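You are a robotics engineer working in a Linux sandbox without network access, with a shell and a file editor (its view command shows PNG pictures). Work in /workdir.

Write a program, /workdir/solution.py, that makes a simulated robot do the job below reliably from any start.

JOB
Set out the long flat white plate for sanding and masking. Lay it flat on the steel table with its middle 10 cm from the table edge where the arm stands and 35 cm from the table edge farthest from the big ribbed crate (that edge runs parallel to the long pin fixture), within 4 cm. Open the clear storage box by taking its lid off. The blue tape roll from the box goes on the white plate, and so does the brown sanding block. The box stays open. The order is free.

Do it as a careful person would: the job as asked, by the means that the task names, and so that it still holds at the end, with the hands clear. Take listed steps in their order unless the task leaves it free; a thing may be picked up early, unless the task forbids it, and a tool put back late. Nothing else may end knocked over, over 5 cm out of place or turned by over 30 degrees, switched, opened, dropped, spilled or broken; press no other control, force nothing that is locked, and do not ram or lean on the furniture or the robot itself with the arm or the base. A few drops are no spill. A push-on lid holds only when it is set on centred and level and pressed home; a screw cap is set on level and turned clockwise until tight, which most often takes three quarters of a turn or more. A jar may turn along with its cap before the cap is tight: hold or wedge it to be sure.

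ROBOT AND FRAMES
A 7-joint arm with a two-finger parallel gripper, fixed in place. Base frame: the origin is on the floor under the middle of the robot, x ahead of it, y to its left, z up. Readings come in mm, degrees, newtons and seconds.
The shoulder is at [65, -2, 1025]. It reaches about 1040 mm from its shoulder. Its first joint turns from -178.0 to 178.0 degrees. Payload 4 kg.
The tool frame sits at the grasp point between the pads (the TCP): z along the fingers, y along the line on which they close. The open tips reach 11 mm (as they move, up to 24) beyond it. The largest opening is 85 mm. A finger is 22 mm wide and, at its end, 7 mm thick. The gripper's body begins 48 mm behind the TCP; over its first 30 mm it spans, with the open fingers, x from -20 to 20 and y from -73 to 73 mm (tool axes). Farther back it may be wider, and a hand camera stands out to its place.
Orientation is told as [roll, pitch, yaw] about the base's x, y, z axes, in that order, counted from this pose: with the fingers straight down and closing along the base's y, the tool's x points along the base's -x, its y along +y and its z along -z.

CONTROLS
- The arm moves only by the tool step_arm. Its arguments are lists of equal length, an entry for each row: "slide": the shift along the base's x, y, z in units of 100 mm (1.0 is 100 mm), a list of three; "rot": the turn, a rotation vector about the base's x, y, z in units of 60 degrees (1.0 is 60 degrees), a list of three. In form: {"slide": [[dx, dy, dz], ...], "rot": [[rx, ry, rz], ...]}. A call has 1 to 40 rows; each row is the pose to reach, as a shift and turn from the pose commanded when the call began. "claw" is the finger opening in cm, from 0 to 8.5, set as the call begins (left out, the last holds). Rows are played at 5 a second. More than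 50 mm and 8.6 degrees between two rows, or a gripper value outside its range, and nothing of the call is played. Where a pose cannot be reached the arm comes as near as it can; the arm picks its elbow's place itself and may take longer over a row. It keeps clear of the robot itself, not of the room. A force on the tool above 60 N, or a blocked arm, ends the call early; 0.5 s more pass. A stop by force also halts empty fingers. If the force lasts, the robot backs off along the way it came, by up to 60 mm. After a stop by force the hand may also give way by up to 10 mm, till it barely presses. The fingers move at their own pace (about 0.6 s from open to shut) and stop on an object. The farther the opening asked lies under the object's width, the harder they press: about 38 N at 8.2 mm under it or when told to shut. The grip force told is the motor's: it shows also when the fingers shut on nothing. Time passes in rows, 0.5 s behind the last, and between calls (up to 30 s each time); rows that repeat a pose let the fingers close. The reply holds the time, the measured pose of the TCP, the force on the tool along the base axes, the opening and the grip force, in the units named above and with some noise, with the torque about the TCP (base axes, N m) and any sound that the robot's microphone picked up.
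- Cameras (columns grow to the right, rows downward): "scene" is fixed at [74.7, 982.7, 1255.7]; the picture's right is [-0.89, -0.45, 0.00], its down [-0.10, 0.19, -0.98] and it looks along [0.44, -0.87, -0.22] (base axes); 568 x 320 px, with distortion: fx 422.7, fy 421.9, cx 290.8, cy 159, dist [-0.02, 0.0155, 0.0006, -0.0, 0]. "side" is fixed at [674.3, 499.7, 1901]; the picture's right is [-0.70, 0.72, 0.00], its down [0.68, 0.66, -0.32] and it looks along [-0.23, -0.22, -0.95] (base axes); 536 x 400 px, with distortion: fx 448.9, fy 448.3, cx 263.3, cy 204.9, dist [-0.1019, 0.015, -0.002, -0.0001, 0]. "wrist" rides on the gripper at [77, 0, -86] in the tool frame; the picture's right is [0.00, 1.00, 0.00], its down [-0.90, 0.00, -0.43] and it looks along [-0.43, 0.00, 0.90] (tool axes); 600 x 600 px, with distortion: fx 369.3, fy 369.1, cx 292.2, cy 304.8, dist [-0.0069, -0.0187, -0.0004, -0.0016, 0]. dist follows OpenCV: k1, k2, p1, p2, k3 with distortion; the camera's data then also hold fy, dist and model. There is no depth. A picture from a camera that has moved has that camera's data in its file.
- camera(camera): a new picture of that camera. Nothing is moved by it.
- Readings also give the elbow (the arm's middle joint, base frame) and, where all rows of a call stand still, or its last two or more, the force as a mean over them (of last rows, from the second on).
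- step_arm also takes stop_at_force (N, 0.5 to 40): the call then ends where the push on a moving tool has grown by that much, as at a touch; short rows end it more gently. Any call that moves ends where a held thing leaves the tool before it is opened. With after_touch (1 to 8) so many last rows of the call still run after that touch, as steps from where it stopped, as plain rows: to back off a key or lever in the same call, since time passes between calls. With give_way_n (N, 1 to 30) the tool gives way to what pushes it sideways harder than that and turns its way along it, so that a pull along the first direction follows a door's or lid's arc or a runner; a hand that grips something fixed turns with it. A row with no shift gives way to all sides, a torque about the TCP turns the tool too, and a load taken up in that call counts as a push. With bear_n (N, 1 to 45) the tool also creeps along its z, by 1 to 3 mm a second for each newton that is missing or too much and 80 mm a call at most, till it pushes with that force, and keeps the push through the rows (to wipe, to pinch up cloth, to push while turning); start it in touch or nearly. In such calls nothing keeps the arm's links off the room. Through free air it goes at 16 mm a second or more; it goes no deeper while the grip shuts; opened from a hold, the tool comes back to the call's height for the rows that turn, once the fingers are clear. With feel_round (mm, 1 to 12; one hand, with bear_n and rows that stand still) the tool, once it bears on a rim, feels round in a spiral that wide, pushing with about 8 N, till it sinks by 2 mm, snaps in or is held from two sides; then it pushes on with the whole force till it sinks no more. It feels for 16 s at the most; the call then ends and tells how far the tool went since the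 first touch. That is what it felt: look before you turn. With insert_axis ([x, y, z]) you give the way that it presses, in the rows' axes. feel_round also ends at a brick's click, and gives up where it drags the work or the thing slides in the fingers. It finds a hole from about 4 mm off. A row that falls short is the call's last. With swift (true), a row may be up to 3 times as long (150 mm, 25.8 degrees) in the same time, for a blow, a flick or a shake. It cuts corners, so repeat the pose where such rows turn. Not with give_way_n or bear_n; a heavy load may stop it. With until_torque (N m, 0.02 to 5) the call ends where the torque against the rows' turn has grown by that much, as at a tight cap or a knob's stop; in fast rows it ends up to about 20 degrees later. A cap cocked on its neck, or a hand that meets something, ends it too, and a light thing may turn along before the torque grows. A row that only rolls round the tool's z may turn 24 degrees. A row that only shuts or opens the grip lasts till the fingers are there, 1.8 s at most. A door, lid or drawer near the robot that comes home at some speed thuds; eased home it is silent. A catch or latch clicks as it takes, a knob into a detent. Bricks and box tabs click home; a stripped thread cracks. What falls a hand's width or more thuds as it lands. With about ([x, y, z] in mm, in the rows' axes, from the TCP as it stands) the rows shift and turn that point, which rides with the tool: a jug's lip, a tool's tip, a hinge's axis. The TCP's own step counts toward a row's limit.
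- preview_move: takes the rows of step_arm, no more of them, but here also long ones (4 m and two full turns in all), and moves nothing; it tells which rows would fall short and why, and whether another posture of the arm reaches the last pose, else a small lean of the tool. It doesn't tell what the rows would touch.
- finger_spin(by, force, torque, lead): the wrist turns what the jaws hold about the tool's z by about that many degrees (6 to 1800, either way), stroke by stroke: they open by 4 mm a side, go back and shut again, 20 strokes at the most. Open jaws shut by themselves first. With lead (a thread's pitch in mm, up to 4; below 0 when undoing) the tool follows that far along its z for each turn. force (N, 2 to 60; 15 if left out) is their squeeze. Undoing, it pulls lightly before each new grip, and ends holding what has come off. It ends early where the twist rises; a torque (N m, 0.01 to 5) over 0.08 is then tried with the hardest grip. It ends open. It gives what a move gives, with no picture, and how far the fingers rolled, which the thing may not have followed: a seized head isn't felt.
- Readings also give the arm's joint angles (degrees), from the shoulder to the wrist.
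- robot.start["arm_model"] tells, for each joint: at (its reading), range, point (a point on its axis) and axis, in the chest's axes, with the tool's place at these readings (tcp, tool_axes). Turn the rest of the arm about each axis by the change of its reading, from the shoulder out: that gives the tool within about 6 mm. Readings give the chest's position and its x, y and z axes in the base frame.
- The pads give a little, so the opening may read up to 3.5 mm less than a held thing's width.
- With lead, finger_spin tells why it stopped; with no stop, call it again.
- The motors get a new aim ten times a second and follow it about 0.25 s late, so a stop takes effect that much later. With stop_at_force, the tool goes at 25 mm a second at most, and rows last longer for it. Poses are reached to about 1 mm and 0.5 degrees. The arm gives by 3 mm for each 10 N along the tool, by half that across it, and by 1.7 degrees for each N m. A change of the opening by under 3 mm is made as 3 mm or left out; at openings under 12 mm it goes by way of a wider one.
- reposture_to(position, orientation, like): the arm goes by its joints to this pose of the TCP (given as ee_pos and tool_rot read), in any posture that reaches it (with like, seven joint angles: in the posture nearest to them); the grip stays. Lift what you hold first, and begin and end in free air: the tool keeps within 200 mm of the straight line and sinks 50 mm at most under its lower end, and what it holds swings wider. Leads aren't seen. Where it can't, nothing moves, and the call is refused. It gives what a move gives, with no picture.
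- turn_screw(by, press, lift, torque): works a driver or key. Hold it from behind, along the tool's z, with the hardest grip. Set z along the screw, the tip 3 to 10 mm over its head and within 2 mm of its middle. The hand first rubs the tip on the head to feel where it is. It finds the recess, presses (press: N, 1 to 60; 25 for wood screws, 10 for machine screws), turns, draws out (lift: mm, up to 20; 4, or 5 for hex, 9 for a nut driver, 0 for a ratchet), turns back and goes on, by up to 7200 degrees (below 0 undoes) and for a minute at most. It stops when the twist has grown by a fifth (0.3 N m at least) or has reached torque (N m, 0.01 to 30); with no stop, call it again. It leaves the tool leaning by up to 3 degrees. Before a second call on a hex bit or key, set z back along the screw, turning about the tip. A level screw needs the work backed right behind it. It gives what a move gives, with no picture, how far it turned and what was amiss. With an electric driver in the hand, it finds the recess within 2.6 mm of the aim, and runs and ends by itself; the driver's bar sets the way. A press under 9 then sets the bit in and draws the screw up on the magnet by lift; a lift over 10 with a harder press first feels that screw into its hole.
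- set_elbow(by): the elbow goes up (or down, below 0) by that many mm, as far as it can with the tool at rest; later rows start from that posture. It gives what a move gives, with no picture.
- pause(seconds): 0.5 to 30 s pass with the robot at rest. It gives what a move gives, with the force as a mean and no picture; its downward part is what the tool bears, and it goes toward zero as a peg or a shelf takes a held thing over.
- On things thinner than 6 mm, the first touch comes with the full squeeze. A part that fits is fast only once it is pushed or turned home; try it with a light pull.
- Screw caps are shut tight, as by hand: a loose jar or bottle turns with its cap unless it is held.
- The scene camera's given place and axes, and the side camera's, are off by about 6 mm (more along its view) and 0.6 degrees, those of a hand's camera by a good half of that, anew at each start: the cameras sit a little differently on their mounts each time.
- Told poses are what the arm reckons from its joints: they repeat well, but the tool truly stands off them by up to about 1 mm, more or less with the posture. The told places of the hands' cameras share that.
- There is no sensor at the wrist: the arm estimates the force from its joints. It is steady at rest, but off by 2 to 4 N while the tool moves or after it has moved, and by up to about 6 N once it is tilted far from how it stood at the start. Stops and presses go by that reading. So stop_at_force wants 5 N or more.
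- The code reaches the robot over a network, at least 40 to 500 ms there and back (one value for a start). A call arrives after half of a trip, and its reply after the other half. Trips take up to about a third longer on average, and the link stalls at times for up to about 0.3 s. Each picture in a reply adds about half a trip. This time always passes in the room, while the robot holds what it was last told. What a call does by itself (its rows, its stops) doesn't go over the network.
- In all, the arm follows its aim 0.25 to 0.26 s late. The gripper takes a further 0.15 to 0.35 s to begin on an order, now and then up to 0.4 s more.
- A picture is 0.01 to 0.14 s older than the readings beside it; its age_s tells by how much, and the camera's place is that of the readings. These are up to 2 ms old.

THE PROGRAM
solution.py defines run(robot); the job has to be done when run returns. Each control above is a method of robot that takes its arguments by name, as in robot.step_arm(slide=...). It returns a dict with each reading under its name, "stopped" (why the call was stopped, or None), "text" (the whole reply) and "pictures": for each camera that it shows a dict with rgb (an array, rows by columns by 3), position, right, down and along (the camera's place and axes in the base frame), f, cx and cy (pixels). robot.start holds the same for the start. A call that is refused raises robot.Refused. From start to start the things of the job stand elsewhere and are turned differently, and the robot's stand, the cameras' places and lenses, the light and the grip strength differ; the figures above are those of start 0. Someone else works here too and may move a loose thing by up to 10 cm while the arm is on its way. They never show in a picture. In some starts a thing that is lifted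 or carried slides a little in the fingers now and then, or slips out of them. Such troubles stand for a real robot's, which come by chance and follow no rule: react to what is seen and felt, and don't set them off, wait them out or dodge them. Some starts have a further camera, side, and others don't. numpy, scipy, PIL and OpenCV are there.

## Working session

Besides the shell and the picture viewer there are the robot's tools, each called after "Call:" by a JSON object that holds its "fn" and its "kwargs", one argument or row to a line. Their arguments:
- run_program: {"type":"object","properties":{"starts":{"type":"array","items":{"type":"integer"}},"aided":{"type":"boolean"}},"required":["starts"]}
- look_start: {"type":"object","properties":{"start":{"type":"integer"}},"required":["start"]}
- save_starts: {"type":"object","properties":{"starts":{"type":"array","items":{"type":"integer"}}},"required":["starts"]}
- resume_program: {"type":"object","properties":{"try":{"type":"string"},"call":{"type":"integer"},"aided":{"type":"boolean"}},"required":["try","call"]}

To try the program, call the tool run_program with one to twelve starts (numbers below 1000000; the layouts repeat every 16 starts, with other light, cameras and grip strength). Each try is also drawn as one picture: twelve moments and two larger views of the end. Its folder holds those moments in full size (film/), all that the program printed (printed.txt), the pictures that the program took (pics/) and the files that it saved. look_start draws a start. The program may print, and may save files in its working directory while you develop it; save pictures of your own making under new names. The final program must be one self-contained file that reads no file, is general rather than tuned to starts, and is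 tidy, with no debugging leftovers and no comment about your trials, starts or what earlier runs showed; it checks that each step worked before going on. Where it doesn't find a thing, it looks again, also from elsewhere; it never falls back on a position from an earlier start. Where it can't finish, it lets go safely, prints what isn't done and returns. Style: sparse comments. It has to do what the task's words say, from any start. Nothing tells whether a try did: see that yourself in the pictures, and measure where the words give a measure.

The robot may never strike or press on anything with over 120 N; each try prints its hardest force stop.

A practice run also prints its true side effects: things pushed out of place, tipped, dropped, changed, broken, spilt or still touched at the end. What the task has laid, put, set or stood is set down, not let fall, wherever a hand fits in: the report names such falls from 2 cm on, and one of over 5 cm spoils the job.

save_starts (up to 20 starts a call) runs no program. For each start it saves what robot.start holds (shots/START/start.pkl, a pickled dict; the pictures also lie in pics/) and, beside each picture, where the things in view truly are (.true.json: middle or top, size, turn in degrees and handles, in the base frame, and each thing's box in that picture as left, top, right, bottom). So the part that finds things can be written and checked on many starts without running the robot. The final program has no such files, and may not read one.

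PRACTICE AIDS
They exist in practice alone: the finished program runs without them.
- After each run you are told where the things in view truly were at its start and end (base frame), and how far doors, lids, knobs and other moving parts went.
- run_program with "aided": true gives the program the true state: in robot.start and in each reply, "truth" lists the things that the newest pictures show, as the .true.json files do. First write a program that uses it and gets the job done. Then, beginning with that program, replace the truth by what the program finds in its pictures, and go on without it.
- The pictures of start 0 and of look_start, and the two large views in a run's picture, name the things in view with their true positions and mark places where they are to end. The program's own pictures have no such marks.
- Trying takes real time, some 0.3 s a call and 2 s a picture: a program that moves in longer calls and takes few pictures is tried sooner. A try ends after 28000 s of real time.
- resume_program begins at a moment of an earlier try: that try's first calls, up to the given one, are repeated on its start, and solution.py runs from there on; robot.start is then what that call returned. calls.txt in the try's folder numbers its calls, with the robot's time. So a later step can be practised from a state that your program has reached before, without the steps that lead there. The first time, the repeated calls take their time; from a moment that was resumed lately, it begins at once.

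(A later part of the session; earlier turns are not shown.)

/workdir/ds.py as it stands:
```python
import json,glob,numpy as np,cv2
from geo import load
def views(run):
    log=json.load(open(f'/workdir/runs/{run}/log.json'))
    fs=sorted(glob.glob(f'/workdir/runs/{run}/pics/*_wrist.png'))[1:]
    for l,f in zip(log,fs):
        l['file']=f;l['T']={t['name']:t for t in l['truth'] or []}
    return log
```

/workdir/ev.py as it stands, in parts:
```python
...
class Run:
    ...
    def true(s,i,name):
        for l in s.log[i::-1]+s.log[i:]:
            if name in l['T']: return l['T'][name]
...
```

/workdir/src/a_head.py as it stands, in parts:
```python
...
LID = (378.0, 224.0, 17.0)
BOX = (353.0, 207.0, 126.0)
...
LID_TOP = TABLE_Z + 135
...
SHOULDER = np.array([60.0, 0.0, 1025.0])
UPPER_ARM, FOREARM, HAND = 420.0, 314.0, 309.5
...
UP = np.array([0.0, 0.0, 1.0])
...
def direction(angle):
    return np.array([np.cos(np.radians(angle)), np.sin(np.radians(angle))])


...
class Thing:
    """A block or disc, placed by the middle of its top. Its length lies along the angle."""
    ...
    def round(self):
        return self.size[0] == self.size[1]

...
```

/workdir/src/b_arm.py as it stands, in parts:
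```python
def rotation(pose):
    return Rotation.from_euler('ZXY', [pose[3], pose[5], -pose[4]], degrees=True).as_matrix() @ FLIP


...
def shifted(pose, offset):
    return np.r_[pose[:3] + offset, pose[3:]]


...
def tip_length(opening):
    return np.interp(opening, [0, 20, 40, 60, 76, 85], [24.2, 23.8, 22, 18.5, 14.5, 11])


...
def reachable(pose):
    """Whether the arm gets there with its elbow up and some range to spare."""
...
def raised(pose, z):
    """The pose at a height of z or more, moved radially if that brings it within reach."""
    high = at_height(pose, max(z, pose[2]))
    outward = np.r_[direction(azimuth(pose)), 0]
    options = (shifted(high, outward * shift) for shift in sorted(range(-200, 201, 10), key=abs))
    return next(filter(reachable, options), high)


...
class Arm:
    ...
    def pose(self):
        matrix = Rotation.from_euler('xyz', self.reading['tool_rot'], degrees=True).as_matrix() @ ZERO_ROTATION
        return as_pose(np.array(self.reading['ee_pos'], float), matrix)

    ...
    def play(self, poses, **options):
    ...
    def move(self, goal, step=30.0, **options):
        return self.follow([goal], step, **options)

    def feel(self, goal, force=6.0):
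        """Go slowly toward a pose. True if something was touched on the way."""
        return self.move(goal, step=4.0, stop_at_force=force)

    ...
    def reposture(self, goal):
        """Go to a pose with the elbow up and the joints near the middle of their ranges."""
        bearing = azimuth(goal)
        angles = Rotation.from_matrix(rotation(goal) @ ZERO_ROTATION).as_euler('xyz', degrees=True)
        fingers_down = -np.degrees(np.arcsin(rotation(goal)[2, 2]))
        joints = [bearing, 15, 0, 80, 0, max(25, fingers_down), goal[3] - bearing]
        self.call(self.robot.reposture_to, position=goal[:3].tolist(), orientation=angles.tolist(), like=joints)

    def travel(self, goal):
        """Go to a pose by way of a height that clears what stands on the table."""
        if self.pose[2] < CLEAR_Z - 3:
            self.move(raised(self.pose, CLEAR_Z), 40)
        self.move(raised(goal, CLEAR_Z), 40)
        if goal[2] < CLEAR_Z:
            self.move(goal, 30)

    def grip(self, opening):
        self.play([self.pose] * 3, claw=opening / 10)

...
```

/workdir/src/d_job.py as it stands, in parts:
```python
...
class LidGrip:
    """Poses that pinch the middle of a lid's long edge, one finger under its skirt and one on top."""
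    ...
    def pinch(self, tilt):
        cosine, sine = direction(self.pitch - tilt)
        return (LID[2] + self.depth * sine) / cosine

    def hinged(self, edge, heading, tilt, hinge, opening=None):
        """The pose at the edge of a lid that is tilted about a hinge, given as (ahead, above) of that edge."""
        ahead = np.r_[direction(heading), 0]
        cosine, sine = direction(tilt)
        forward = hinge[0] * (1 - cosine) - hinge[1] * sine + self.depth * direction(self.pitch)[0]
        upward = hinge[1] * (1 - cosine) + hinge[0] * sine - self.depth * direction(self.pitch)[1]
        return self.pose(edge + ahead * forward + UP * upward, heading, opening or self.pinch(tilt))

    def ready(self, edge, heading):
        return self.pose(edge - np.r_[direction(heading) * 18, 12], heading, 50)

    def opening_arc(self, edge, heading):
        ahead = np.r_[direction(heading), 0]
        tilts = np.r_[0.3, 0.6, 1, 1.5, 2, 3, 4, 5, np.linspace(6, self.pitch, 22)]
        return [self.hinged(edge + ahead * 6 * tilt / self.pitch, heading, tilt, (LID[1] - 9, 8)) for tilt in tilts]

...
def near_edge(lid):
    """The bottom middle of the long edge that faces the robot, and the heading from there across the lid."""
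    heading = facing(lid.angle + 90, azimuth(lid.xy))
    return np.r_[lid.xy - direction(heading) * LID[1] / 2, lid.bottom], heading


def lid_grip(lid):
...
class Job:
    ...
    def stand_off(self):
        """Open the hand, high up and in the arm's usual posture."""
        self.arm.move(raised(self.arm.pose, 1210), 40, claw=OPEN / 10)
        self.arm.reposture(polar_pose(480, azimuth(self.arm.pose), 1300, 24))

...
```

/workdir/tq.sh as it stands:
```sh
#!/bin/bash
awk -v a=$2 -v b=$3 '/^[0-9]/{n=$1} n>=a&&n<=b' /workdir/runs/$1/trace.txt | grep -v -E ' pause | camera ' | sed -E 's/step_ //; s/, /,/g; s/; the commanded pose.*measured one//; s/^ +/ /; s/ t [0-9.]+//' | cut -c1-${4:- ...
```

```bash
cd /workdir && cat > k1.py <<'E'
exec(open('ev.py').read())
B=[(642,211),(642,237),(642,287),(686,185),(642,60),(660,135),(642,125),(589,185),(692,66),(642,260),(760,135),(693,85),(642,220),(642,194),(642,52),(642,199)]
def bend(pose):
    fingers = rotation(pose)[:, 2]
    wrist = pose[:3] - HAND * fingers - SHOULDER
    span = np.linalg.norm(wrist)
    line = wrist / span
    rise = UP - line * line[2]
    along = (UPPER_ARM ** 2 - FOREARM ** 2 + span ** 2) / (2 * span)
    elbow = line * along + rise / np.linalg.norm(rise) * np.sqrt(UPPER_ARM ** 2 - along ** 2)
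    f=(wrist - elbow)/FOREARM
    side=np.cross(UP,line);side/=np.linalg.norm(side)
    return np.degrees(np.arctan2(np.cross(f,fingers)@side,f@fingers)),np.degrees(np.arcsin(fingers@side)),np.degrees(np.arctan2(elbow[:2]@line[:2]/np.linalg.norm(line[:2]),elbow[2]))
for i,b in enumerate(B):
    lid=Thing(np.array(b,float),LID_TOP,96,LID);e,h=near_edge(lid)
    print(i,b,'now',lid_grip(lid).pitch,lid_grip(lid).side,end=' | ')
    for p in (36,42,46,50,54):
        g=LidGrip(p,1);print(p,'%4.0f %4.0f %4.0f'%bend(shifted(g.ready(e,h),np.r_[direction(h)*-12,0])),end=' | ')
    print()
E
python3 k1.py
```

```text
0 (642, 211) now 36 1 | 36   -4  -28    5 | 42    8  -24    4 | 46   15  -21    5 | 50   21  -18    5 | 54   28  -16    7 | 
1 (642, 237) now 36 1 | 36   -2  -31    7 | 42    9  -26    6 | 46   16  -23    7 | 50   23  -21    7 | 54   29  -18    9 | 
2 (642, 287) now 36 1 | 36    3  -36   11 | 42   13  -31   11 | 46   20  -27   11 | 50   26  -24   12 | 54   32  -21   13 | 
3 (686, 185) now 36 1 | 36   -6  -20    7 | 42    6  -17    7 | 46   13  -15    8 | 50   20  -13    9 | 54   27  -12   10 | 
4 (642, 60) now 36 1 | 36   -9    0   -4 | 42    3    0   -4 | 46   10    0   -3 | 50   17    0   -2 | 54   24    0   -0 | 
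5 (660, 135) now 36 1 | 36   -8  -15    1 | 42    4  -12    1 | 46   11  -11    2 | 50   18   -9    3 | 54   25   -8    4 | 
6 (642, 125) now 36 1 | 36   -8  -14   -2 | 42    4  -12   -2 | 46   11  -10   -1 | 50   18   -9    0 | 54   25   -8    2 | 
7 (589, 185) now 36 1 | 36   -2  -32   -3 | 42    9  -26   -3 | 46   15  -23   -3 | 50   22  -20   -2 | 54   28  -17   -1 | 
8 (692, 66) now 36 1 | 36  -10    0    3 | 42    3    0    3 | 46   10    0    4 | 50   17    0    5 | 54   24    0    6 | 
9 (642, 260) now 36 1 | 36    0  -34    9 | 42   11  -29    8 | 46   18  -25    9 | 50   24  -22    9 | 54   30  -19   10 | 
10 (760, 135) now 36 1 | 36   -7   -9   13 | 42    5   -8   13 | 46   13   -7   14 | 50   21   -6   15 | 54   28   -5   16 | 
11 (693, 85) now 36 1 | 36   -9   -3    3 | 42    3   -3    4 | 46   10   -3    4 | 50   18   -2    5 | 54   25   -2    7 | 
12 (642, 220) now 36 1 | 36   -3  -29    5 | 42    8  -25    5 | 46   15  -22    5 | 50   22  -19    6 | 54   28  -16    7 | 
13 (642, 194) now 36 1 | 36   -5  -26    3 | 42    7  -22    3 | 46   14  -19    3 | 50   21  -17    4 | 54   27  -14    5 | 
14 (642, 52) now 36 1 | 36   -9    2   -4 | 42    3    2   -4 | 46   10    2   -3 | 50   17    1   -2 | 54   24    1   -0 | 
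15 (642, 199) now 36 1 | 36   -4  -27    4 | 42    7  -22    3 | 46   14  -20    4 | 50   21  -17    5 | 54   27  -15    6 | 
```

```bash
cd /workdir && cat > solution.py <<'E'
def run(robot):
    robot.step_arm(slide=[[0,0,0.3],[0,0,0.6]],rot=[[0,0,0]]*2,claw=8.5)
    robot.pause(seconds=2)
E
sed -n 55,60p runs/013_start12/calls.txt | cut -c1-200
```

```text
55 88.4 s camera
56 93.9 s step_arm
57 95.5 s step_arm
58 95.6 s camera
```

Call:
{"fn": "resume_program", "kwargs": {
  "try": "013_start12",
  "call": 57,
  "aided": true
}}

```text
start 12: the program ran to its end; ended at 99 s after 2 calls; force stops 0; side effects: none; picture: runs/017_start12/film.png
truly, at the start (base frame, mm): flat white plate middle [620.0, 215.0, 1038.0], turned -180.0 degrees; bare table strip top [370.0, 345.0, 900.0], turned 180.0 degrees; clear storage box middle [642.0, 220.0, 963.0], turned -174.0 degrees; tape roll middle [651.0, 329.0, 990.0], turned -180.0 degrees; sanding block middle [360.0, 235.0, 933.0], turned -180.0 degrees; steel parts dish middle [360.0, 235.0, 921.0], turned -180.0 degrees; storage box lid middle [642.0, 220.0, 1026.0], turned -174.0 degrees; sealed pack of bushes middle [630.0, 327.0, 941.0], turned -174.0 degrees; sealed pack of bushes middle [642.0, 220.0, 947.0], turned -174.0 degrees
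truly, at the end (base frame, mm): flat white plate middle [340.0, 600.0, 903.0], turned -90.0 degrees; bare table strip top [370.0, 345.0, 900.0], turned 180.0 degrees; clear storage box middle [644.0, 220.0, 963.0], turned -174.0 degrees; tape roll middle [652.0, 329.0, 990.0], turned -180.0 degrees; sanding block middle [360.0, 235.0, 933.0], turned -180.0 degrees; storage box lid middle [521.0, 673.0, 912.0], turned -147.0 degrees; sealed pack of bushes middle [632.0, 327.0, 941.0], turned -174.0 degrees
```

```bash
cd /workdir && for d in runs/015_* runs/016_*; do echo == $d; grep -A14 'lift_lid:961' $d/trace.txt | head -15 | grep -E 'lift_lid:9(66|69|74|76|77)|TRUE' | sed -E 's/step_ //; s/, /,/g; s/ t [0-9.]+//; s/lift_lid://' | cut -c1-140 | head -7; done 2>&1 | head -70; grep -h 'FIND lid' runs/016_start4/trace.txt
```

```text
== runs/015_start0
      TRUE storage box lid (665.0,213.0,1087.0) -174.0 37
      TRUE storage box lid (612.0,207.0,1134.0) -174.0 37
      TRUE storage box lid (641.0,624.0,1133.0) -170.0 38
      TRUE storage box lid (642.0,624.0,1002.0) -170.0 38
      TRUE storage box lid (642.0,624.0,975.0) -170.0 37
== runs/015_start27
      TRUE storage box lid (717.0,86.0,1087.0) -175.0 37
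      TRUE storage box lid (663.0,80.0,1133.0) -174.0 38
      TRUE storage box lid (598.0,515.0,1132.0) 180.0 38
      TRUE storage box lid (597.0,515.0,1002.0) 179.0 38
      TRUE storage box lid (598.0,516.0,975.0) 180.0 37
== runs/016_start11
45 966 17 [551.9,70.2,1037.5] [54,0,-84] F [1.6,0.5,3.4] w 49.9 q [-43,9,-58,131,-47,-15,137]  
46 969 14 [590.6,73.4,1038.7] [54,0,-84] F [0.6,1.7,2.6] w 50.5 q [-31,13,-47,125,-57,-16,148] TOUCH 
47 974 3 [581.7,73.7,1036.1] [54,0,-84] F [2.2,1.6,1.8] w 49.9 q [-34,13,-50,127,-52,-17,143]  
48 976 3 [581.2,73.6,1035.4] [55,0,-84] F [-1.5,-0.3,2.1] w 28.8 q [-35,14,-52,127,-50,-18,142]  
49 977 30 [620.3,77.4,1160.1] [54,0,-84] F [0.9,2.0,-0.5] w 16.7 q [35,2,27,107,3,18,86]  [('heard','pop')]
      TRUE storage box lid (717.0,87.0,1087.0) -174.0 37
      TRUE storage box lid (665.0,81.0,1133.0) -174.0 38
== runs/016_start12
84 966 17 [501.1,203.6,1038.5] [54,0,-84] F [-1.2,0.6,0.1] w 50.4 q [-2,10,-50,129,97,37,-29]  
85 969 14 [541.0,208.1,1038.1] [54,0,-84] F [-2.2,-0.2,-0.2] w 50.4 q [-2,15,-48,124,99,38,-26] TOUCH 
86 974 3 [532.0,207.4,1036.4] [54,0,-84] F [0.2,-0.3,-0.7] w 50.4 q [-2,14,-48,125,99,38,-27]  
87 976 3 [531.9,207.2,1035.8] [54,0,-84] F [-3.7,0.8,-0.8] w 29.7 q [-2,14,-48,125,99,38,-27]  
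88 977 30 [571.1,210.2,1159.1] [54,0,-84] F [-0.5,0.5,-1.5] w 16.8 q [-11,7,-51,105,59,35,20]  [('heard','pop')]
      TRUE clear storage box (644.0,220.0,963.0) -174.0 0
      TRUE storage box lid (665.0,222.0,1087.0) -173.0 37
== runs/016_start15
45 966 17 [499.6,185.9,1038.4] [54,0,-84] F [0.8,-1.8,1.9] w 50.5 q [6,6,-36,131,98,31,-30]  
46 969 14 [540.8,188.4,1037.6] [54,0,-84] F [-0.6,-1.8,0.8] w 50.5 q [5,11,-35,126,100,31,-28] TOUCH 
47 974 3 [532.1,190.0,1036.6] [54,0,-84] F [2.0,-1.5,0.7] w 50.5 q [5,10,-35,127,101,31,-29]  
48 976 3 [531.3,189.7,1035.8] [54,0,-84] F [-1.2,-2.1,0.9] w 28.8 q [5,10,-35,127,102,32,-31]  
49 977 30 [571.3,192.3,1159.4] [54,0,-84] F [2.1,-1.9,-1.3] w 16.8 q [-2,3,-35,106,51,30,27]  [('heard','pop')]
      TRUE clear storage box (645.0,199.0,963.0) -174.0 0
      TRUE tape roll (653.0,307.0,990.0) -180.0 0
== runs/016_start25
45 966 16 [498.6,241.9,1039.2] [54,0,-84] F [0.7,2.1,-2.7] w 50.3 q [14,12,-40,125,92,42,-28]  
46 969 14 [540.2,245.9,1037.7] [54,0,-84] F [-0.7,1.3,-2.8] w 50.3 q [13,16,-37,120,94,40,-25] TOUCH 
47 974 3 [531.9,246.4,1037.2] [54,0,-84] F [1.0,1.7,-2.6] w 50.3 q [13,16,-38,121,94,41,-26]  
48 976 3 [530.5,246.0,1037.6] [54,0,-84] F [-3.6,0.5,-2.2] w 28.6 q [14,16,-38,122,95,41,-27]  [('heard','pop')]
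      TRUE storage box lid (642.0,260.0,1028.0) -174.0 0
49 977 30 [570.5,249.0,1157.7] [54,0,-84] F [0.1,1.3,-3.0] w 16.7 q [5,9,-40,101,61,40,15]  
      TRUE storage box lid (666.0,261.0,1086.0) -174.0 37
== runs/016_start27
45 966 17 [549.3,69.2,1038.7] [54,0,-84] F [0.6,0.1,0.6] w 50.4 q [-114,-9,-112,131,49,-14,39]  
46 969 14 [590.8,73.4,1038.2] [54,0,-84] F [-0.8,-0.5,2.7] w 50.4 q [-127,-15,-123,125,59,-17,27] TOUCH 
47 974 3 [582.2,73.6,1036.4] [54,0,-84] F [0.5,-0.3,-0.3] w 50.4 q [-125,-14,-122,126,59,-16,28]  
48 976 3 [581.3,73.2,1035.4] [54,0,-84] F [-3.2,-1.5,0.8] w 28.9 q [-124,-14,-120,127,57,-17,30]  
49 977 30 [620.5,77.5,1160.2] [54,0,-84] F [0.5,-0.6,0.0] w 16.9 q [-109,-10,-105,105,140,-22,-55]  [('heard','pop')]
      TRUE storage box lid (715.0,88.0,1088.0) -174.0 37
      TRUE storage box lid (663.0,82.0,1132.0) -174.0 38
== runs/016_start4
64 966 17 [502.3,45.1,1037.8] [54,0,-84] F [0.3,0.3,0.9] w 50.5 q [14,-4,8,139,2,-10,89]  
65 969 14 [540.7,48.7,1037.5] [54,0,-84] F [-2.2,0.8,0.3] w 50.5 q [14,2,9,134,8,-10,82] TOUCH 
66 974 3 [531.8,48.7,1037.3] [54,0,-84] F [-0.2,0.7,0.7] w 50.5 q [15,1,10,136,5,-11,85]  
67 976 3 [531.0,48.3,1036.2] [55,0,-84] F [-2.3,0.6,0.3] w 28.7 q [14,1,10,136,5,-12,85]  
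68 977 30 [571.1,52.6,1159.3] [53,0,-84] F [-0.2,0.6,0.0] w 16.8 q [1,-4,-4,113,-3,18,93]  [('heard','pop')]
      TRUE storage box lid (666.0,62.0,1086.0) -174.0 37
      TRUE storage box lid (615.0,55.0,1130.0) -175.0 39
== runs/016_start7
45 966 17 [446.9,168.4,1038.4] [54,0,-84] F [-2.8,-0.2,-0.3] w 50.4 q [-17,-3,-58,138,97,26,-33]  
46 969 14 [487.3,172.4,1038.3] [54,0,-84] F [-2.9,-1.9,-0.2] w 50.4 q [-16,5,-58,133,100,31,-31] TOUCH 
47 974 3 [479.1,171.6,1036.2] [54,0,-84] F [0.3,-2.4,0.3] w 50.4 q [-16,4,-58,134,101,31,-32]  
48 976 3 [478.3,171.1,1035.7] [54,0,-84] F [-3.0,-2.4,0.2] w 29.2 q [-16,4,-58,134,101,30,-33]  
49 977 30 [516.9,175.5,1159.7] [54,0,-84] F [-1.2,1.8,-1.8] w 16.8 q [-6,-6,-36,114,40,26,36]  [('heard','pop')]
      TRUE clear storage box (591.0,185.0,963.0) -174.0 0
      TRUE storage box lid (611.0,188.0,1088.0) -174.0 37
== runs/016_start9
45 966 17 [501.2,243.8,1037.9] [54,0,-84] F [-1.8,1.8,2.0] w 50.4 q [16,12,-37,125,93,41,-28]  
      FIND lid 4 645,60,1035 a96 s0 b0 q0.76 err 3,0,0 tilt 0 22.7s
      FIND lid 1 645,60,1035 a96 s0 b0 q0.98 err 3,0,0 tilt 0 0.2s
      FIND lid 1 604,499,919 a90 s0 b0 q0.91 err 2,3,2 tilt 0 0.2s
      FIND lid 1 604,499,919 a90 s0 b0 q0.92 err 2,3,2 tilt 0 0.3s
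```

```bash
cd /workdir && cat exp.py | head -30; cat > mkx.sh <<'E'
#!/bin/bash
# mkx.sh experiment.py : job code + spy + experiment
cd /workdir/src; cat a_head.py b_arm.py c_eye.py d_job.py ../$1 dev.py > ../solution.py; python3 -m py_compile ../solution.py
E
chmod +x mkx.sh
cat > x1.py <<'E'


def true_thing(robot, name, size):
    robot.camera(camera='scene'); robot.camera(camera='wrist')
    t = robot.true[name]
    return Thing(np.array(t['centre'][:2], float), t['foot_top_z'][1], t['yaw'] + 90, size)
def run(robot):
    job = Job(robot); arm = job.arm
    job.stand_off()
    lid = true_thing(robot, 'storage box lid', LID); box = true_thing(robot, 'clear storage box', BOX)
    print(lid, box)
    for k in range(2):
        edge, heading = near_edge(lid); way = direction(heading)
        d = (lid.xy - box.xy) @ way
        point = lid.xy + way * (LID[1] / 2 - 10)
        for lean in range(20, 60, 4):
            pose = np.r_[point, LID_TOP, heading, lean, 0]
            pose = shifted(pose, -rotation(pose) @ [-11, 0, tip_length(0)])
            if reachable(pose) and reachable(shifted(pose, UP * 50)): break
        print(d, lean, pose)
        arm.grip(0)
        arm.travel(shifted(pose, UP * 20))
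        arm.move(shifted(pose, UP * -5), step=3)
        true_thing(robot, 'storage box lid', LID)
        for _ in range(4):
            arm.move(shifted(arm.pose, np.r_[-way * (d + 2) / 4, 0]), step=3)
            true_thing(robot, 'storage box lid', LID)
        arm.rise(40)
        lid = true_thing(robot, 'storage box lid', LID)
        if (lid.xy - box.xy) @ way < 5: break
E
./mkx.sh x1.py
```

```text
def run(robot):
    spy=_Spy(robot);arm=Arm(spy)
    grip=LidGrip(36,1)
    spot=Thing(np.array([670,580.]),917,100,LID)
    edge,heading=near_edge(spot);ahead=np.r_[direction(heading),0]
    def T():
        t=TRUTH['storage box lid'];tl=np.radians(t['tilt']);R=rotation(arm.pose);w=arm.opening;u=ahead;Z=UP
        e=np.array(t['centre'])+np.array([0,0,.3])-112*(u*np.cos(tl)-Z*np.sin(tl))-8.5*(u*np.sin(tl)+Z*np.cos(tl))
        tip=arm.pose[:3]+R[:,2]*tip_length(w)-R[:,1]*w/2
        print(t['centre'],t['tilt'],'overlap %.1f w %.1f'%((tip-e)@R[:,2],w),arm.reading['force'],arm.reading['ft_torque'],arm.pose.round(1))
    spy.camera(camera='wrist');T()
    for ts in np.linspace(35,5,20).reshape(5,4):
        arm.play([grip.hinged(edge+ahead*8*(1-t/36),heading,t,(LID[1],0)) for t in ts]);T()
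    arm.feel(shifted(arm.pose,UP*-18),5);T()
```

Call:
{"fn": "resume_program", "kwargs": {
  "try": "013_start9",
  "call": 53,
  "aided": true
}}

```text
start 9: the program ran to its end; ended at 128 s after 49 calls; force stops 0; side effects: none; picture: runs/018_start9/film.png
truly, at the start (base frame, mm): flat white plate middle [620.0, 255.0, 1038.0], turned 180.0 degrees; bare table strip top [370.0, 345.0, 900.0], turned 180.0 degrees; clear storage box middle [642.0, 260.0, 963.0], turned -174.0 degrees; tape roll middle [651.0, 368.0, 990.0], turned 180.0 degrees; sanding block middle [360.0, 275.0, 933.0], turned 180.0 degrees; steel parts dish middle [360.0, 275.0, 921.0], turned 180.0 degrees; storage box lid middle [642.0, 260.0, 1026.0], turned -174.0 degrees; label roll middle [676.0, 179.0, 960.0], turned -174.0 degrees; sealed pack of bushes middle [642.0, 260.0, 947.0], turned -174.0 degrees
truly, at the end (base frame, mm): flat white plate middle [340.0, 601.0, 903.0], turned -90.0 degrees; bare table strip top [370.0, 345.0, 900.0], turned 180.0 degrees; clear storage box middle [642.0, 260.0, 963.0], turned -174.0 degrees; tape roll middle [651.0, 368.0, 990.0], turned -180.0 degrees; sanding block middle [360.0, 275.0, 933.0], turned 180.0 degrees; storage box lid middle [657.0, 265.0, 1031.0], turned -176.0 degrees; label roll middle [676.0, 179.0, 961.0], turned -174.0 degrees; sealed pack of bushes middle [642.0, 260.0, 947.0], turned -174.0 degrees; sealed pack of bushes middle [631.0, 367.0, 941.0], turned -174.0 degrees; hard rubber pad middle [997.0, 117.0, 905.0], turned 178.0 degrees; steel parts dish middle [360.0, 275.0, 921.0], turned 180.0 degrees
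Thing(xy=array([694., 266.]), top=1035.0, angle=-85.0, size=(378.0, 224.0, 17.0), slope=0.0, bank=0.0) Thing(xy=array([643., 260.]), top=1026.0, angle=-84.0, size=(353.0, 207.0, 126.0), slope=0.0, bank=0.0)
51.32886405916497 32 [ 792.12964357  274.58523137 1061.35187583    5.           32.
    0.        ]
27.352768199480007 28 [ 770.10676119  273.00014666 1061.53151894    4.           28.
    0.        ]
```

```bash
cd /workdir && ./tq.sh 018_start9 0 60 130 | sed -E 's/ q \[[^]]*\]//' | grep -v -E 'plate|tape|block|dish|label'
```

```text
 TRUE clear storage box (643.0,260.0,963.0) -174.0 0
 TRUE storage box lid (694.0,266.0,1026.0) -175.0 0
1 stand_off:1042 1 [579.2,253.1,1210.2] [54,0,-84] F [-2.1,1.0,0.9] w 85.1  
2 stand_off:1043 repos 0 [491.8,209.8,1300.3] [0,24,-154] F [-0.8,1.5,0.2] w 85.1  
7  3 [491.8,209.8,1300.2] [0,24,-154] F [-0.8,1.3,0.1] w 0.0  
8  12 [791.7,275.3,1099.3] [0,32,-175] F [-1.4,0.4,0.2] w 0.0  
9  1 [792.2,274.2,1082.9] [0,32,-175] F [-2.2,1.3,0.6] w 0.0  
10  11 [792.3,274.6,1055.2] [0,32,-175] F [-0.7,1.4,3.1] w 0.0  
 TRUE storage box lid (695.0,266.0,1031.0) -175.0 6
13  7 [779.6,273.8,1055.8] [0,32,-175] F [1.1,1.7,3.3] w 0.0  
 TRUE storage box lid (693.0,266.0,1033.0) -175.0 7
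16  7 [766.2,272.3,1057.2] [0,32,-175] F [2.9,0.9,3.7] w 0.0  
 TRUE storage box lid (686.0,267.0,1034.0) -176.0 8
19  7 [753.4,270.9,1059.8] [0,32,-175] F [2.4,0.7,6.7] w 0.0  
 TRUE storage box lid (678.0,266.0,1029.0) -176.0 3
22  7 [740.9,269.7,1060.3] [0,32,-175] F [3.9,0.5,7.0] w 0.0  
 TRUE storage box lid (670.0,266.0,1030.0) -176.0 3
25  3 [738.9,270.1,1094.6] [0,32,-175] F [-1.6,0.7,0.8] w 0.0  
28  3 [739.0,270.2,1095.5] [0,32,-175] F [-2.2,1.3,0.4] w 0.0  
29  1 [739.1,269.9,1099.9] [0,32,-175] F [-1.4,0.9,-0.1] w 0.0  
30  1 [769.8,273.9,1099.9] [0,28,-176] F [-1.0,1.7,1.8] w 0.0  
31  1 [770.6,272.3,1081.6] [0,28,-176] F [-0.4,0.5,1.4] w 0.0  
32  11 [770.2,273.0,1058.8] [0,28,-176] F [0.4,0.6,4.5] w 0.0  
35  3 [763.6,272.2,1059.3] [0,29,-176] F [2.5,0.9,4.0] w 0.0  
 TRUE storage box lid (666.0,266.0,1030.0) -176.0 3
38  3 [756.7,271.7,1059.6] [0,29,-176] F [1.7,0.7,5.3] w 0.0  
 TRUE storage box lid (663.0,266.0,1030.0) -176.0 3
41  3 [748.9,271.2,1060.2] [0,29,-176] F [2.1,0.8,4.5] w 0.0  
 TRUE storage box lid (660.0,266.0,1030.0) -176.0 3
44  3 [742.5,270.3,1060.3] [0,29,-176] F [2.3,1.2,5.4] w 0.0  
 TRUE storage box lid (657.0,265.0,1031.0) -176.0 3
47  3 [740.2,270.6,1095.9] [0,28,-176] F [-1.0,1.3,0.7] w 0.0  
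```

```bash
cd /workdir && cat > x1.py <<'E'


def true_thing(robot, name, size):
    robot.camera(camera='wrist')
    t = robot.true[name]
    return Thing(np.array(t['centre'][:2], float), t['foot_top_z'][1], t['yaw'] + 90, size)
def tip_pose(point, z, heading):
    for lean in range(8, 60, 4):
        pose = np.r_[point, z, heading, lean, 0]
        pose = shifted(pose, -rotation(pose) @ [-11, 0, tip_length(0)])
        if reachable(pose) and reachable(shifted(pose, UP * 50)): return pose
def run(robot):
    job = Job(robot); arm = job.arm
    job.stand_off()
    lid = true_thing(robot, 'storage box lid', LID); box = true_thing(robot, 'clear storage box', BOX)
    arm.grip(0)
    for trial in range(3):
      for k in range(4):
        edge, heading = near_edge(lid); way = direction(heading)
        d = (lid.xy - box.xy) @ way
        print('d', d.round(1), robot.true['storage box lid']['tilt'], robot.true['storage box lid']['centre'], robot.true['clear storage box']['centre'])
        if d < 5: break
        pose = tip_pose(lid.xy + way * (LID[1] / 2 - 8), lid.top if lid.top < 1037 else LID_TOP + 1, heading)
        arm.travel(shifted(pose, UP * 20))
        arm.move(shifted(pose, UP * -6), step=3)
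        arm.move(shifted(pose, np.r_[-way * (d + 45), -6]), step=4)
        arm.rise(40)
        lid = true_thing(robot, 'storage box lid', LID)
      break
E
./mkx.sh x1.py
```

```text
(no output)
```

Call:
{"fn": "resume_program", "kwargs": {
  "try": "013_start9",
  "call": 53,
  "aided": true
}}

```text
start 9: the program ran to its end; ended at 143 s after 32 calls; force stops 0; side effects: none; picture: runs/019_start9/film.png
truly, at the start (base frame, mm): flat white plate middle [620.0, 255.0, 1038.0], turned 180.0 degrees; bare table strip top [370.0, 345.0, 900.0], turned 180.0 degrees; clear storage box middle [642.0, 260.0, 963.0], turned -174.0 degrees; tape roll middle [651.0, 368.0, 990.0], turned 180.0 degrees; sanding block middle [360.0, 275.0, 933.0], turned 180.0 degrees; steel parts dish middle [360.0, 275.0, 921.0], turned 180.0 degrees; storage box lid middle [642.0, 260.0, 1026.0], turned -174.0 degrees; label roll middle [676.0, 179.0, 960.0], turned -174.0 degrees; sealed pack of bushes middle [642.0, 260.0, 947.0], turned -174.0 degrees
truly, at the end (base frame, mm): flat white plate middle [340.0, 601.0, 903.0], turned -90.0 degrees; bare table strip top [370.0, 345.0, 900.0], turned 180.0 degrees; clear storage box middle [642.0, 260.0, 963.0], turned -174.0 degrees; tape roll middle [650.0, 368.0, 990.0], turned -180.0 degrees; sanding block middle [360.0, 275.0, 933.0], turned 180.0 degrees; storage box lid middle [654.0, 263.0, 1026.0], turned -174.0 degrees; sealed pack of bushes middle [642.0, 260.0, 947.0], turned -174.0 degrees; label roll middle [675.0, 179.0, 961.0], turned -174.0 degrees; sealed pack of bushes middle [630.0, 367.0, 941.0], turned -174.0 degrees; hard rubber pad middle [997.0, 117.0, 905.0], turned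 178.0 degrees; steel parts dish middle [360.0, 275.0, 921.0], turned 180.0 degrees
d 51.3 0 [694.0, 266.0, 1026.0] [643.0, 260.0, 963.0]
d 12.2 0 [655.0, 263.0, 1026.0] [643.0, 260.0, 963.0]
d 11.3 0 [654.0, 263.0, 1026.0] [642.0, 260.0, 963.0]
d 11.3 0 [654.0, 263.0, 1026.0] [642.0, 260.0, 963.0]
```

```bash
cd /workdir && ./tq.sh 019_start9 0 60 130 | sed -E 's/ q \[[^]]*\]//' | grep -v -E 'plate|tape|block|dish|label'; ls runs/019_start9/pics
```

```text
 TRUE clear storage box (643.0,260.0,963.0) -174.0 0
 TRUE storage box lid (694.0,266.0,1026.0) -175.0 0
1 stand_off:1042 1 [579.2,253.1,1210.2] [54,0,-84] F [-2.1,1.0,0.9] w 85.1  
2 stand_off:1043 repos 0 [491.9,210.1,1300.6] [0,24,-154] F [-0.9,1.4,-0.1] w 85.1  
5  3 [491.8,210.3,1300.4] [0,24,-154] F [-1.5,2.0,0.0] w 0.0  
6  12 [793.6,274.3,1099.1] [0,32,-174] F [-2.7,0.4,0.9] w 0.0  
7  1 [794.6,274.9,1082.1] [0,32,-175] F [-2.0,2.2,0.3] w 0.0  
8  11 [793.9,275.3,1055.3] [0,32,-175] F [-0.9,1.0,3.4] w 0.0  
 TRUE storage box lid (695.0,266.0,1031.0) -175.0 5
9  27 [699.3,266.3,1060.4] [0,33,-175] F [4.0,1.0,7.5] w 0.0  
 TRUE storage box lid (655.0,263.0,1026.0) -174.0 0
10  3 [697.5,265.9,1095.3] [0,32,-175] F [-1.2,2.2,0.4] w 0.0  
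12  1 [698.2,266.5,1100.3] [0,32,-175] F [-1.4,0.1,0.1] w 0.0  
13  2 [757.1,273.6,1099.9] [0,28,-174] F [-2.1,1.1,0.9] w 0.0  
14  1 [755.8,274.0,1081.3] [0,28,-174] F [-1.0,0.5,0.9] w 0.0  
15  11 [757.0,273.6,1060.2] [0,28,-174] F [-1.9,0.3,6.7] w 0.0  
16  17 [704.1,266.6,1060.4] [0,29,-174] F [7.0,1.3,9.5] w 0.0  
17  3 [700.3,267.0,1090.4] [0,28,-174] F [-0.9,0.7,0.1] w 0.0  
19  1 [700.1,267.0,1100.5] [0,28,-174] F [-0.5,-0.4,-0.4] w 0.0  
20  2 [755.5,273.9,1099.5] [0,28,-174] F [-1.0,1.5,1.5] w 0.0  
21  1 [756.3,274.5,1082.2] [0,28,-174] F [-1.2,2.0,0.6] w 0.0  
22  11 [755.9,273.0,1060.3] [0,28,-174] F [-1.9,2.3,5.8] w 0.0  
23  17 [704.0,267.4,1060.4] [0,29,-174] F [6.0,1.2,10.8] w 0.0  
24  3 [699.5,267.8,1090.6] [0,28,-174] F [-1.5,1.4,-0.8] w 0.0  
26  1 [699.0,267.5,1099.4] [0,28,-174] F [-2.0,1.6,0.3] w 0.0  
27  2 [756.2,274.4,1099.4] [0,28,-174] F [-2.7,0.7,1.0] w 0.0  
28  1 [755.3,273.5,1082.8] [0,28,-174] F [-0.7,1.4,1.3] w 0.0  
29  12 [756.7,273.3,1060.5] [0,28,-174] F [-1.7,0.7,7.5] w 0.0  
30  17 [703.8,267.6,1060.3] [0,29,-174] F [5.7,0.8,11.2] w 0.0  
31  3 [699.4,267.7,1090.0] [0,28,-174] F [-2.0,1.4,0.6] w 0.0  
072_wrist.json
072_wrist.png
073_wrist.json
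073_wrist.png
082_wrist.json
082_wrist.png
090_wrist.json
090_wrist.png
099_wrist.json
099_wrist.png
107_wrist.json
107_wrist.png
```

```bash
cd /workdir && cat > x2.py <<'E'


def true_thing(robot, name, size):
    robot.camera(camera='wrist')
    t = robot.true[name]
    return Thing(np.array(t['centre'][:2], float), t['foot_top_z'][1], t['yaw'] + 90, size)
def tip_pose(point, z, heading):
    for lean in range(0, 60, 4):
        pose = np.r_[point, z, heading, lean, 0]
        pose = shifted(pose, -rotation(pose) @ [-11, 0, tip_length(0)])
        if reachable(pose) and reachable(shifted(pose, UP * 50)): return pose
def run(robot):
    job = Job(robot); arm = job.arm
    job.stand_off()
    lid = true_thing(robot, 'storage box lid', LID); box = true_thing(robot, 'clear storage box', BOX)
    arm.grip(0)
    edge, heading = near_edge(lid); way = direction(heading)
    d = (lid.xy - box.xy) @ way
    D = 66
    pose = tip_pose(edge[:2] - way * 22, 1028.5, heading)
    arm.travel(shifted(pose, np.r_[-way * 10, 20]))
    arm.move(shifted(pose, np.r_[-way * 10, 0]), step=4)
    arm.move(shifted(pose, np.r_[way * (D - d), 0]), step=4)
    arm.rise(80)
    lid = true_thing(robot, 'storage box lid', LID)
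    edge, heading = near_edge(lid); ahead = np.r_[direction(heading), 0]
    print((lid.xy - box.xy) @ way)
    grip = LidGrip(50, 1)
    wide = grip.pinch(0) + 14
    entry = grip.pose(edge + ahead * 7 - UP * (10.3 * np.tan(np.radians(grip.pitch)) + 3), heading, wide)
    fingers = rotation(entry)[:, 2]
    arm.reposture(raised(shifted(entry, -fingers * 60), 1210))
    arm.move(shifted(entry, -fingers * 60), claw=wide / 10)
    print('touch', arm.feel(entry, 5), (arm.pose - entry)[:3] @ fingers)
    robot.camera(camera='wrist'); robot.camera(camera='scene')
    arm.move(grip.hinged(edge, heading, 0, (0, 0)), step=4)
    arm.grip(0)
    robot.camera(camera='wrist')
    arc = grip.opening_arc(edge, heading)
    for k in range(0, 30, 10):
        arm.play(arc[k:k + 10]); robot.camera(camera='wrist')
    robot.camera(camera='scene')
E
./mkx.sh x2.py
```

```text
(no output)
```

Call:
{"fn": "resume_program", "kwargs": {
  "try": "013_start9",
  "call": 53,
  "aided": true
}}

```text
start 9: the program ran to its end; ended at 127 s after 25 calls; force stops 0; side effects: none; picture: runs/020_start9/film.png
truly, at the start (base frame, mm): flat white plate middle [620.0, 255.0, 1038.0], turned 180.0 degrees; bare table strip top [370.0, 345.0, 900.0], turned 180.0 degrees; clear storage box middle [642.0, 260.0, 963.0], turned -174.0 degrees; tape roll middle [651.0, 368.0, 990.0], turned 180.0 degrees; sanding block middle [360.0, 275.0, 933.0], turned 180.0 degrees; steel parts dish middle [360.0, 275.0, 921.0], turned 180.0 degrees; storage box lid middle [642.0, 260.0, 1026.0], turned -174.0 degrees; label roll middle [676.0, 179.0, 960.0], turned -174.0 degrees; sealed pack of bushes middle [642.0, 260.0, 947.0], turned -174.0 degrees
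truly, at the end (base frame, mm): flat white plate middle [340.0, 601.0, 903.0], turned -90.0 degrees; bare table strip top [370.0, 345.0, 900.0], turned 180.0 degrees; clear storage box middle [643.0, 260.0, 963.0], turned -174.0 degrees; tape roll middle [651.0, 368.0, 990.0], turned -180.0 degrees; sanding block middle [360.0, 275.0, 933.0], turned 180.0 degrees; storage box lid middle [782.0, 271.0, 994.0], turned -173.0 degrees; sealed pack of bushes middle [643.0, 260.0, 947.0], turned -174.0 degrees; label roll middle [676.0, 179.0, 961.0], turned -174.0 degrees; sealed pack of bushes middle [631.0, 367.0, 941.0], turned -174.0 degrees; steel parts dish middle [360.0, 275.0, 921.0], turned 180.0 degrees
65.36274557519707
touch False -0.936948093691139
CRASH <run_path>.Trouble: stopped in row 8: the held thing left the tool; the commanded pose is now the measured one [('play', 249), ('call', 243)]
```

```bash
cd /workdir && cat > tz.sh <<'E'
#!/bin/bash
./tq.sh $1 ${2:-0} ${3:-999} 190 | sed -E 's/ q \[[^]]*\]//' | grep -v -E "${4:-TRUE (flat|tape|sanding|steel|label)}" | cut -c1-130
E
chmod +x tz.sh; ./tz.sh 020_start9; ls runs/020_start9/pics
```

```text
 TRUE clear storage box (643.0,260.0,963.0) -174.0 0
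 TRUE storage box lid (694.0,266.0,1026.0) -175.0 0
1 stand_off:1042 1 [579.2,253.1,1210.2] [54,0,-84] F [-2.1,1.0,0.9] w 85.1  
2 stand_off:1043 repos 0 [491.9,210.1,1300.6] [0,24,-154] F [-0.9,1.4,-0.1] w 85.1  
5  3 [491.9,210.3,1300.4] [0,24,-154] F [-1.5,1.5,0.1] w 0.0  
6  11 [561.8,254.1,1099.3] [0,0,-175] F [-0.5,1.0,2.4] w 0.0  
7  1 [561.1,254.5,1073.6] [0,0,-175] F [-0.4,1.0,-0.2] w 0.0  
8  8 [561.4,254.4,1052.3] [0,0,-175] F [0.6,0.9,0.6] w 0.0  
9  9 [586.0,256.5,1052.4] [0,0,-175] F [-1.2,0.0,0.3] w 0.0  
 TRUE storage box lid (708.0,267.0,1026.0) -175.0 0
10  8 [586.4,255.9,1132.7] [0,0,-175] F [-0.2,1.0,-0.1] w 0.0  
12  repos 0 [576.0,255.0,1210.5] [40,0,-85] F [-2.4,0.9,0.9] w 0.0  
13  7 [575.7,255.4,1081.6] [40,0,-85] F [-1.5,0.8,2.1] w 60.0  
14  15 [614.2,258.8,1037.3] [40,0,-85] F [-3.0,1.8,4.5] w 60.0  
17  1 [613.1,259.2,1037.6] [40,0,-85] F [2.5,2.4,5.3] w 58.9  
18  3 [611.2,258.3,1039.7] [42,0,-85] F [-2.4,1.5,5.5] w 41.3  
 TRUE storage box lid (711.0,268.0,1027.0) -175.0 2
20  10 [608.8,258.7,1064.0] [40,0,-85] F [-1.7,0.0,3.5] w 33.3  
 TRUE storage box lid (711.0,268.0,1033.0) -175.0 12
22  10 [626.9,260.1,1133.4] [39,0,-85] F [-0.6,2.0,-0.6] w 19.5  
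 TRUE storage box lid (713.0,267.0,1054.0) -176.0 41
24  10 [661.1,262.6,1186.1] [39,0,-85] F [-2.9,3.2,2.2] w 0.0 stopped in row 8: the held thing left the tool 
 TRUE storage box lid (782.0,271.0,994.0) -173.0 44
072_wrist.json
072_wrist.png
073_wrist.json
073_wrist.png
082_wrist.json
082_wrist.png
087_wrist.json
087_wrist.png
088_scene.json
088_scene.png
091_wrist.json
091_wrist.png
093_wrist.json
093_wrist.png
096_wrist.json
096_wrist.png
098_wrist.json
098_wrist.png
```

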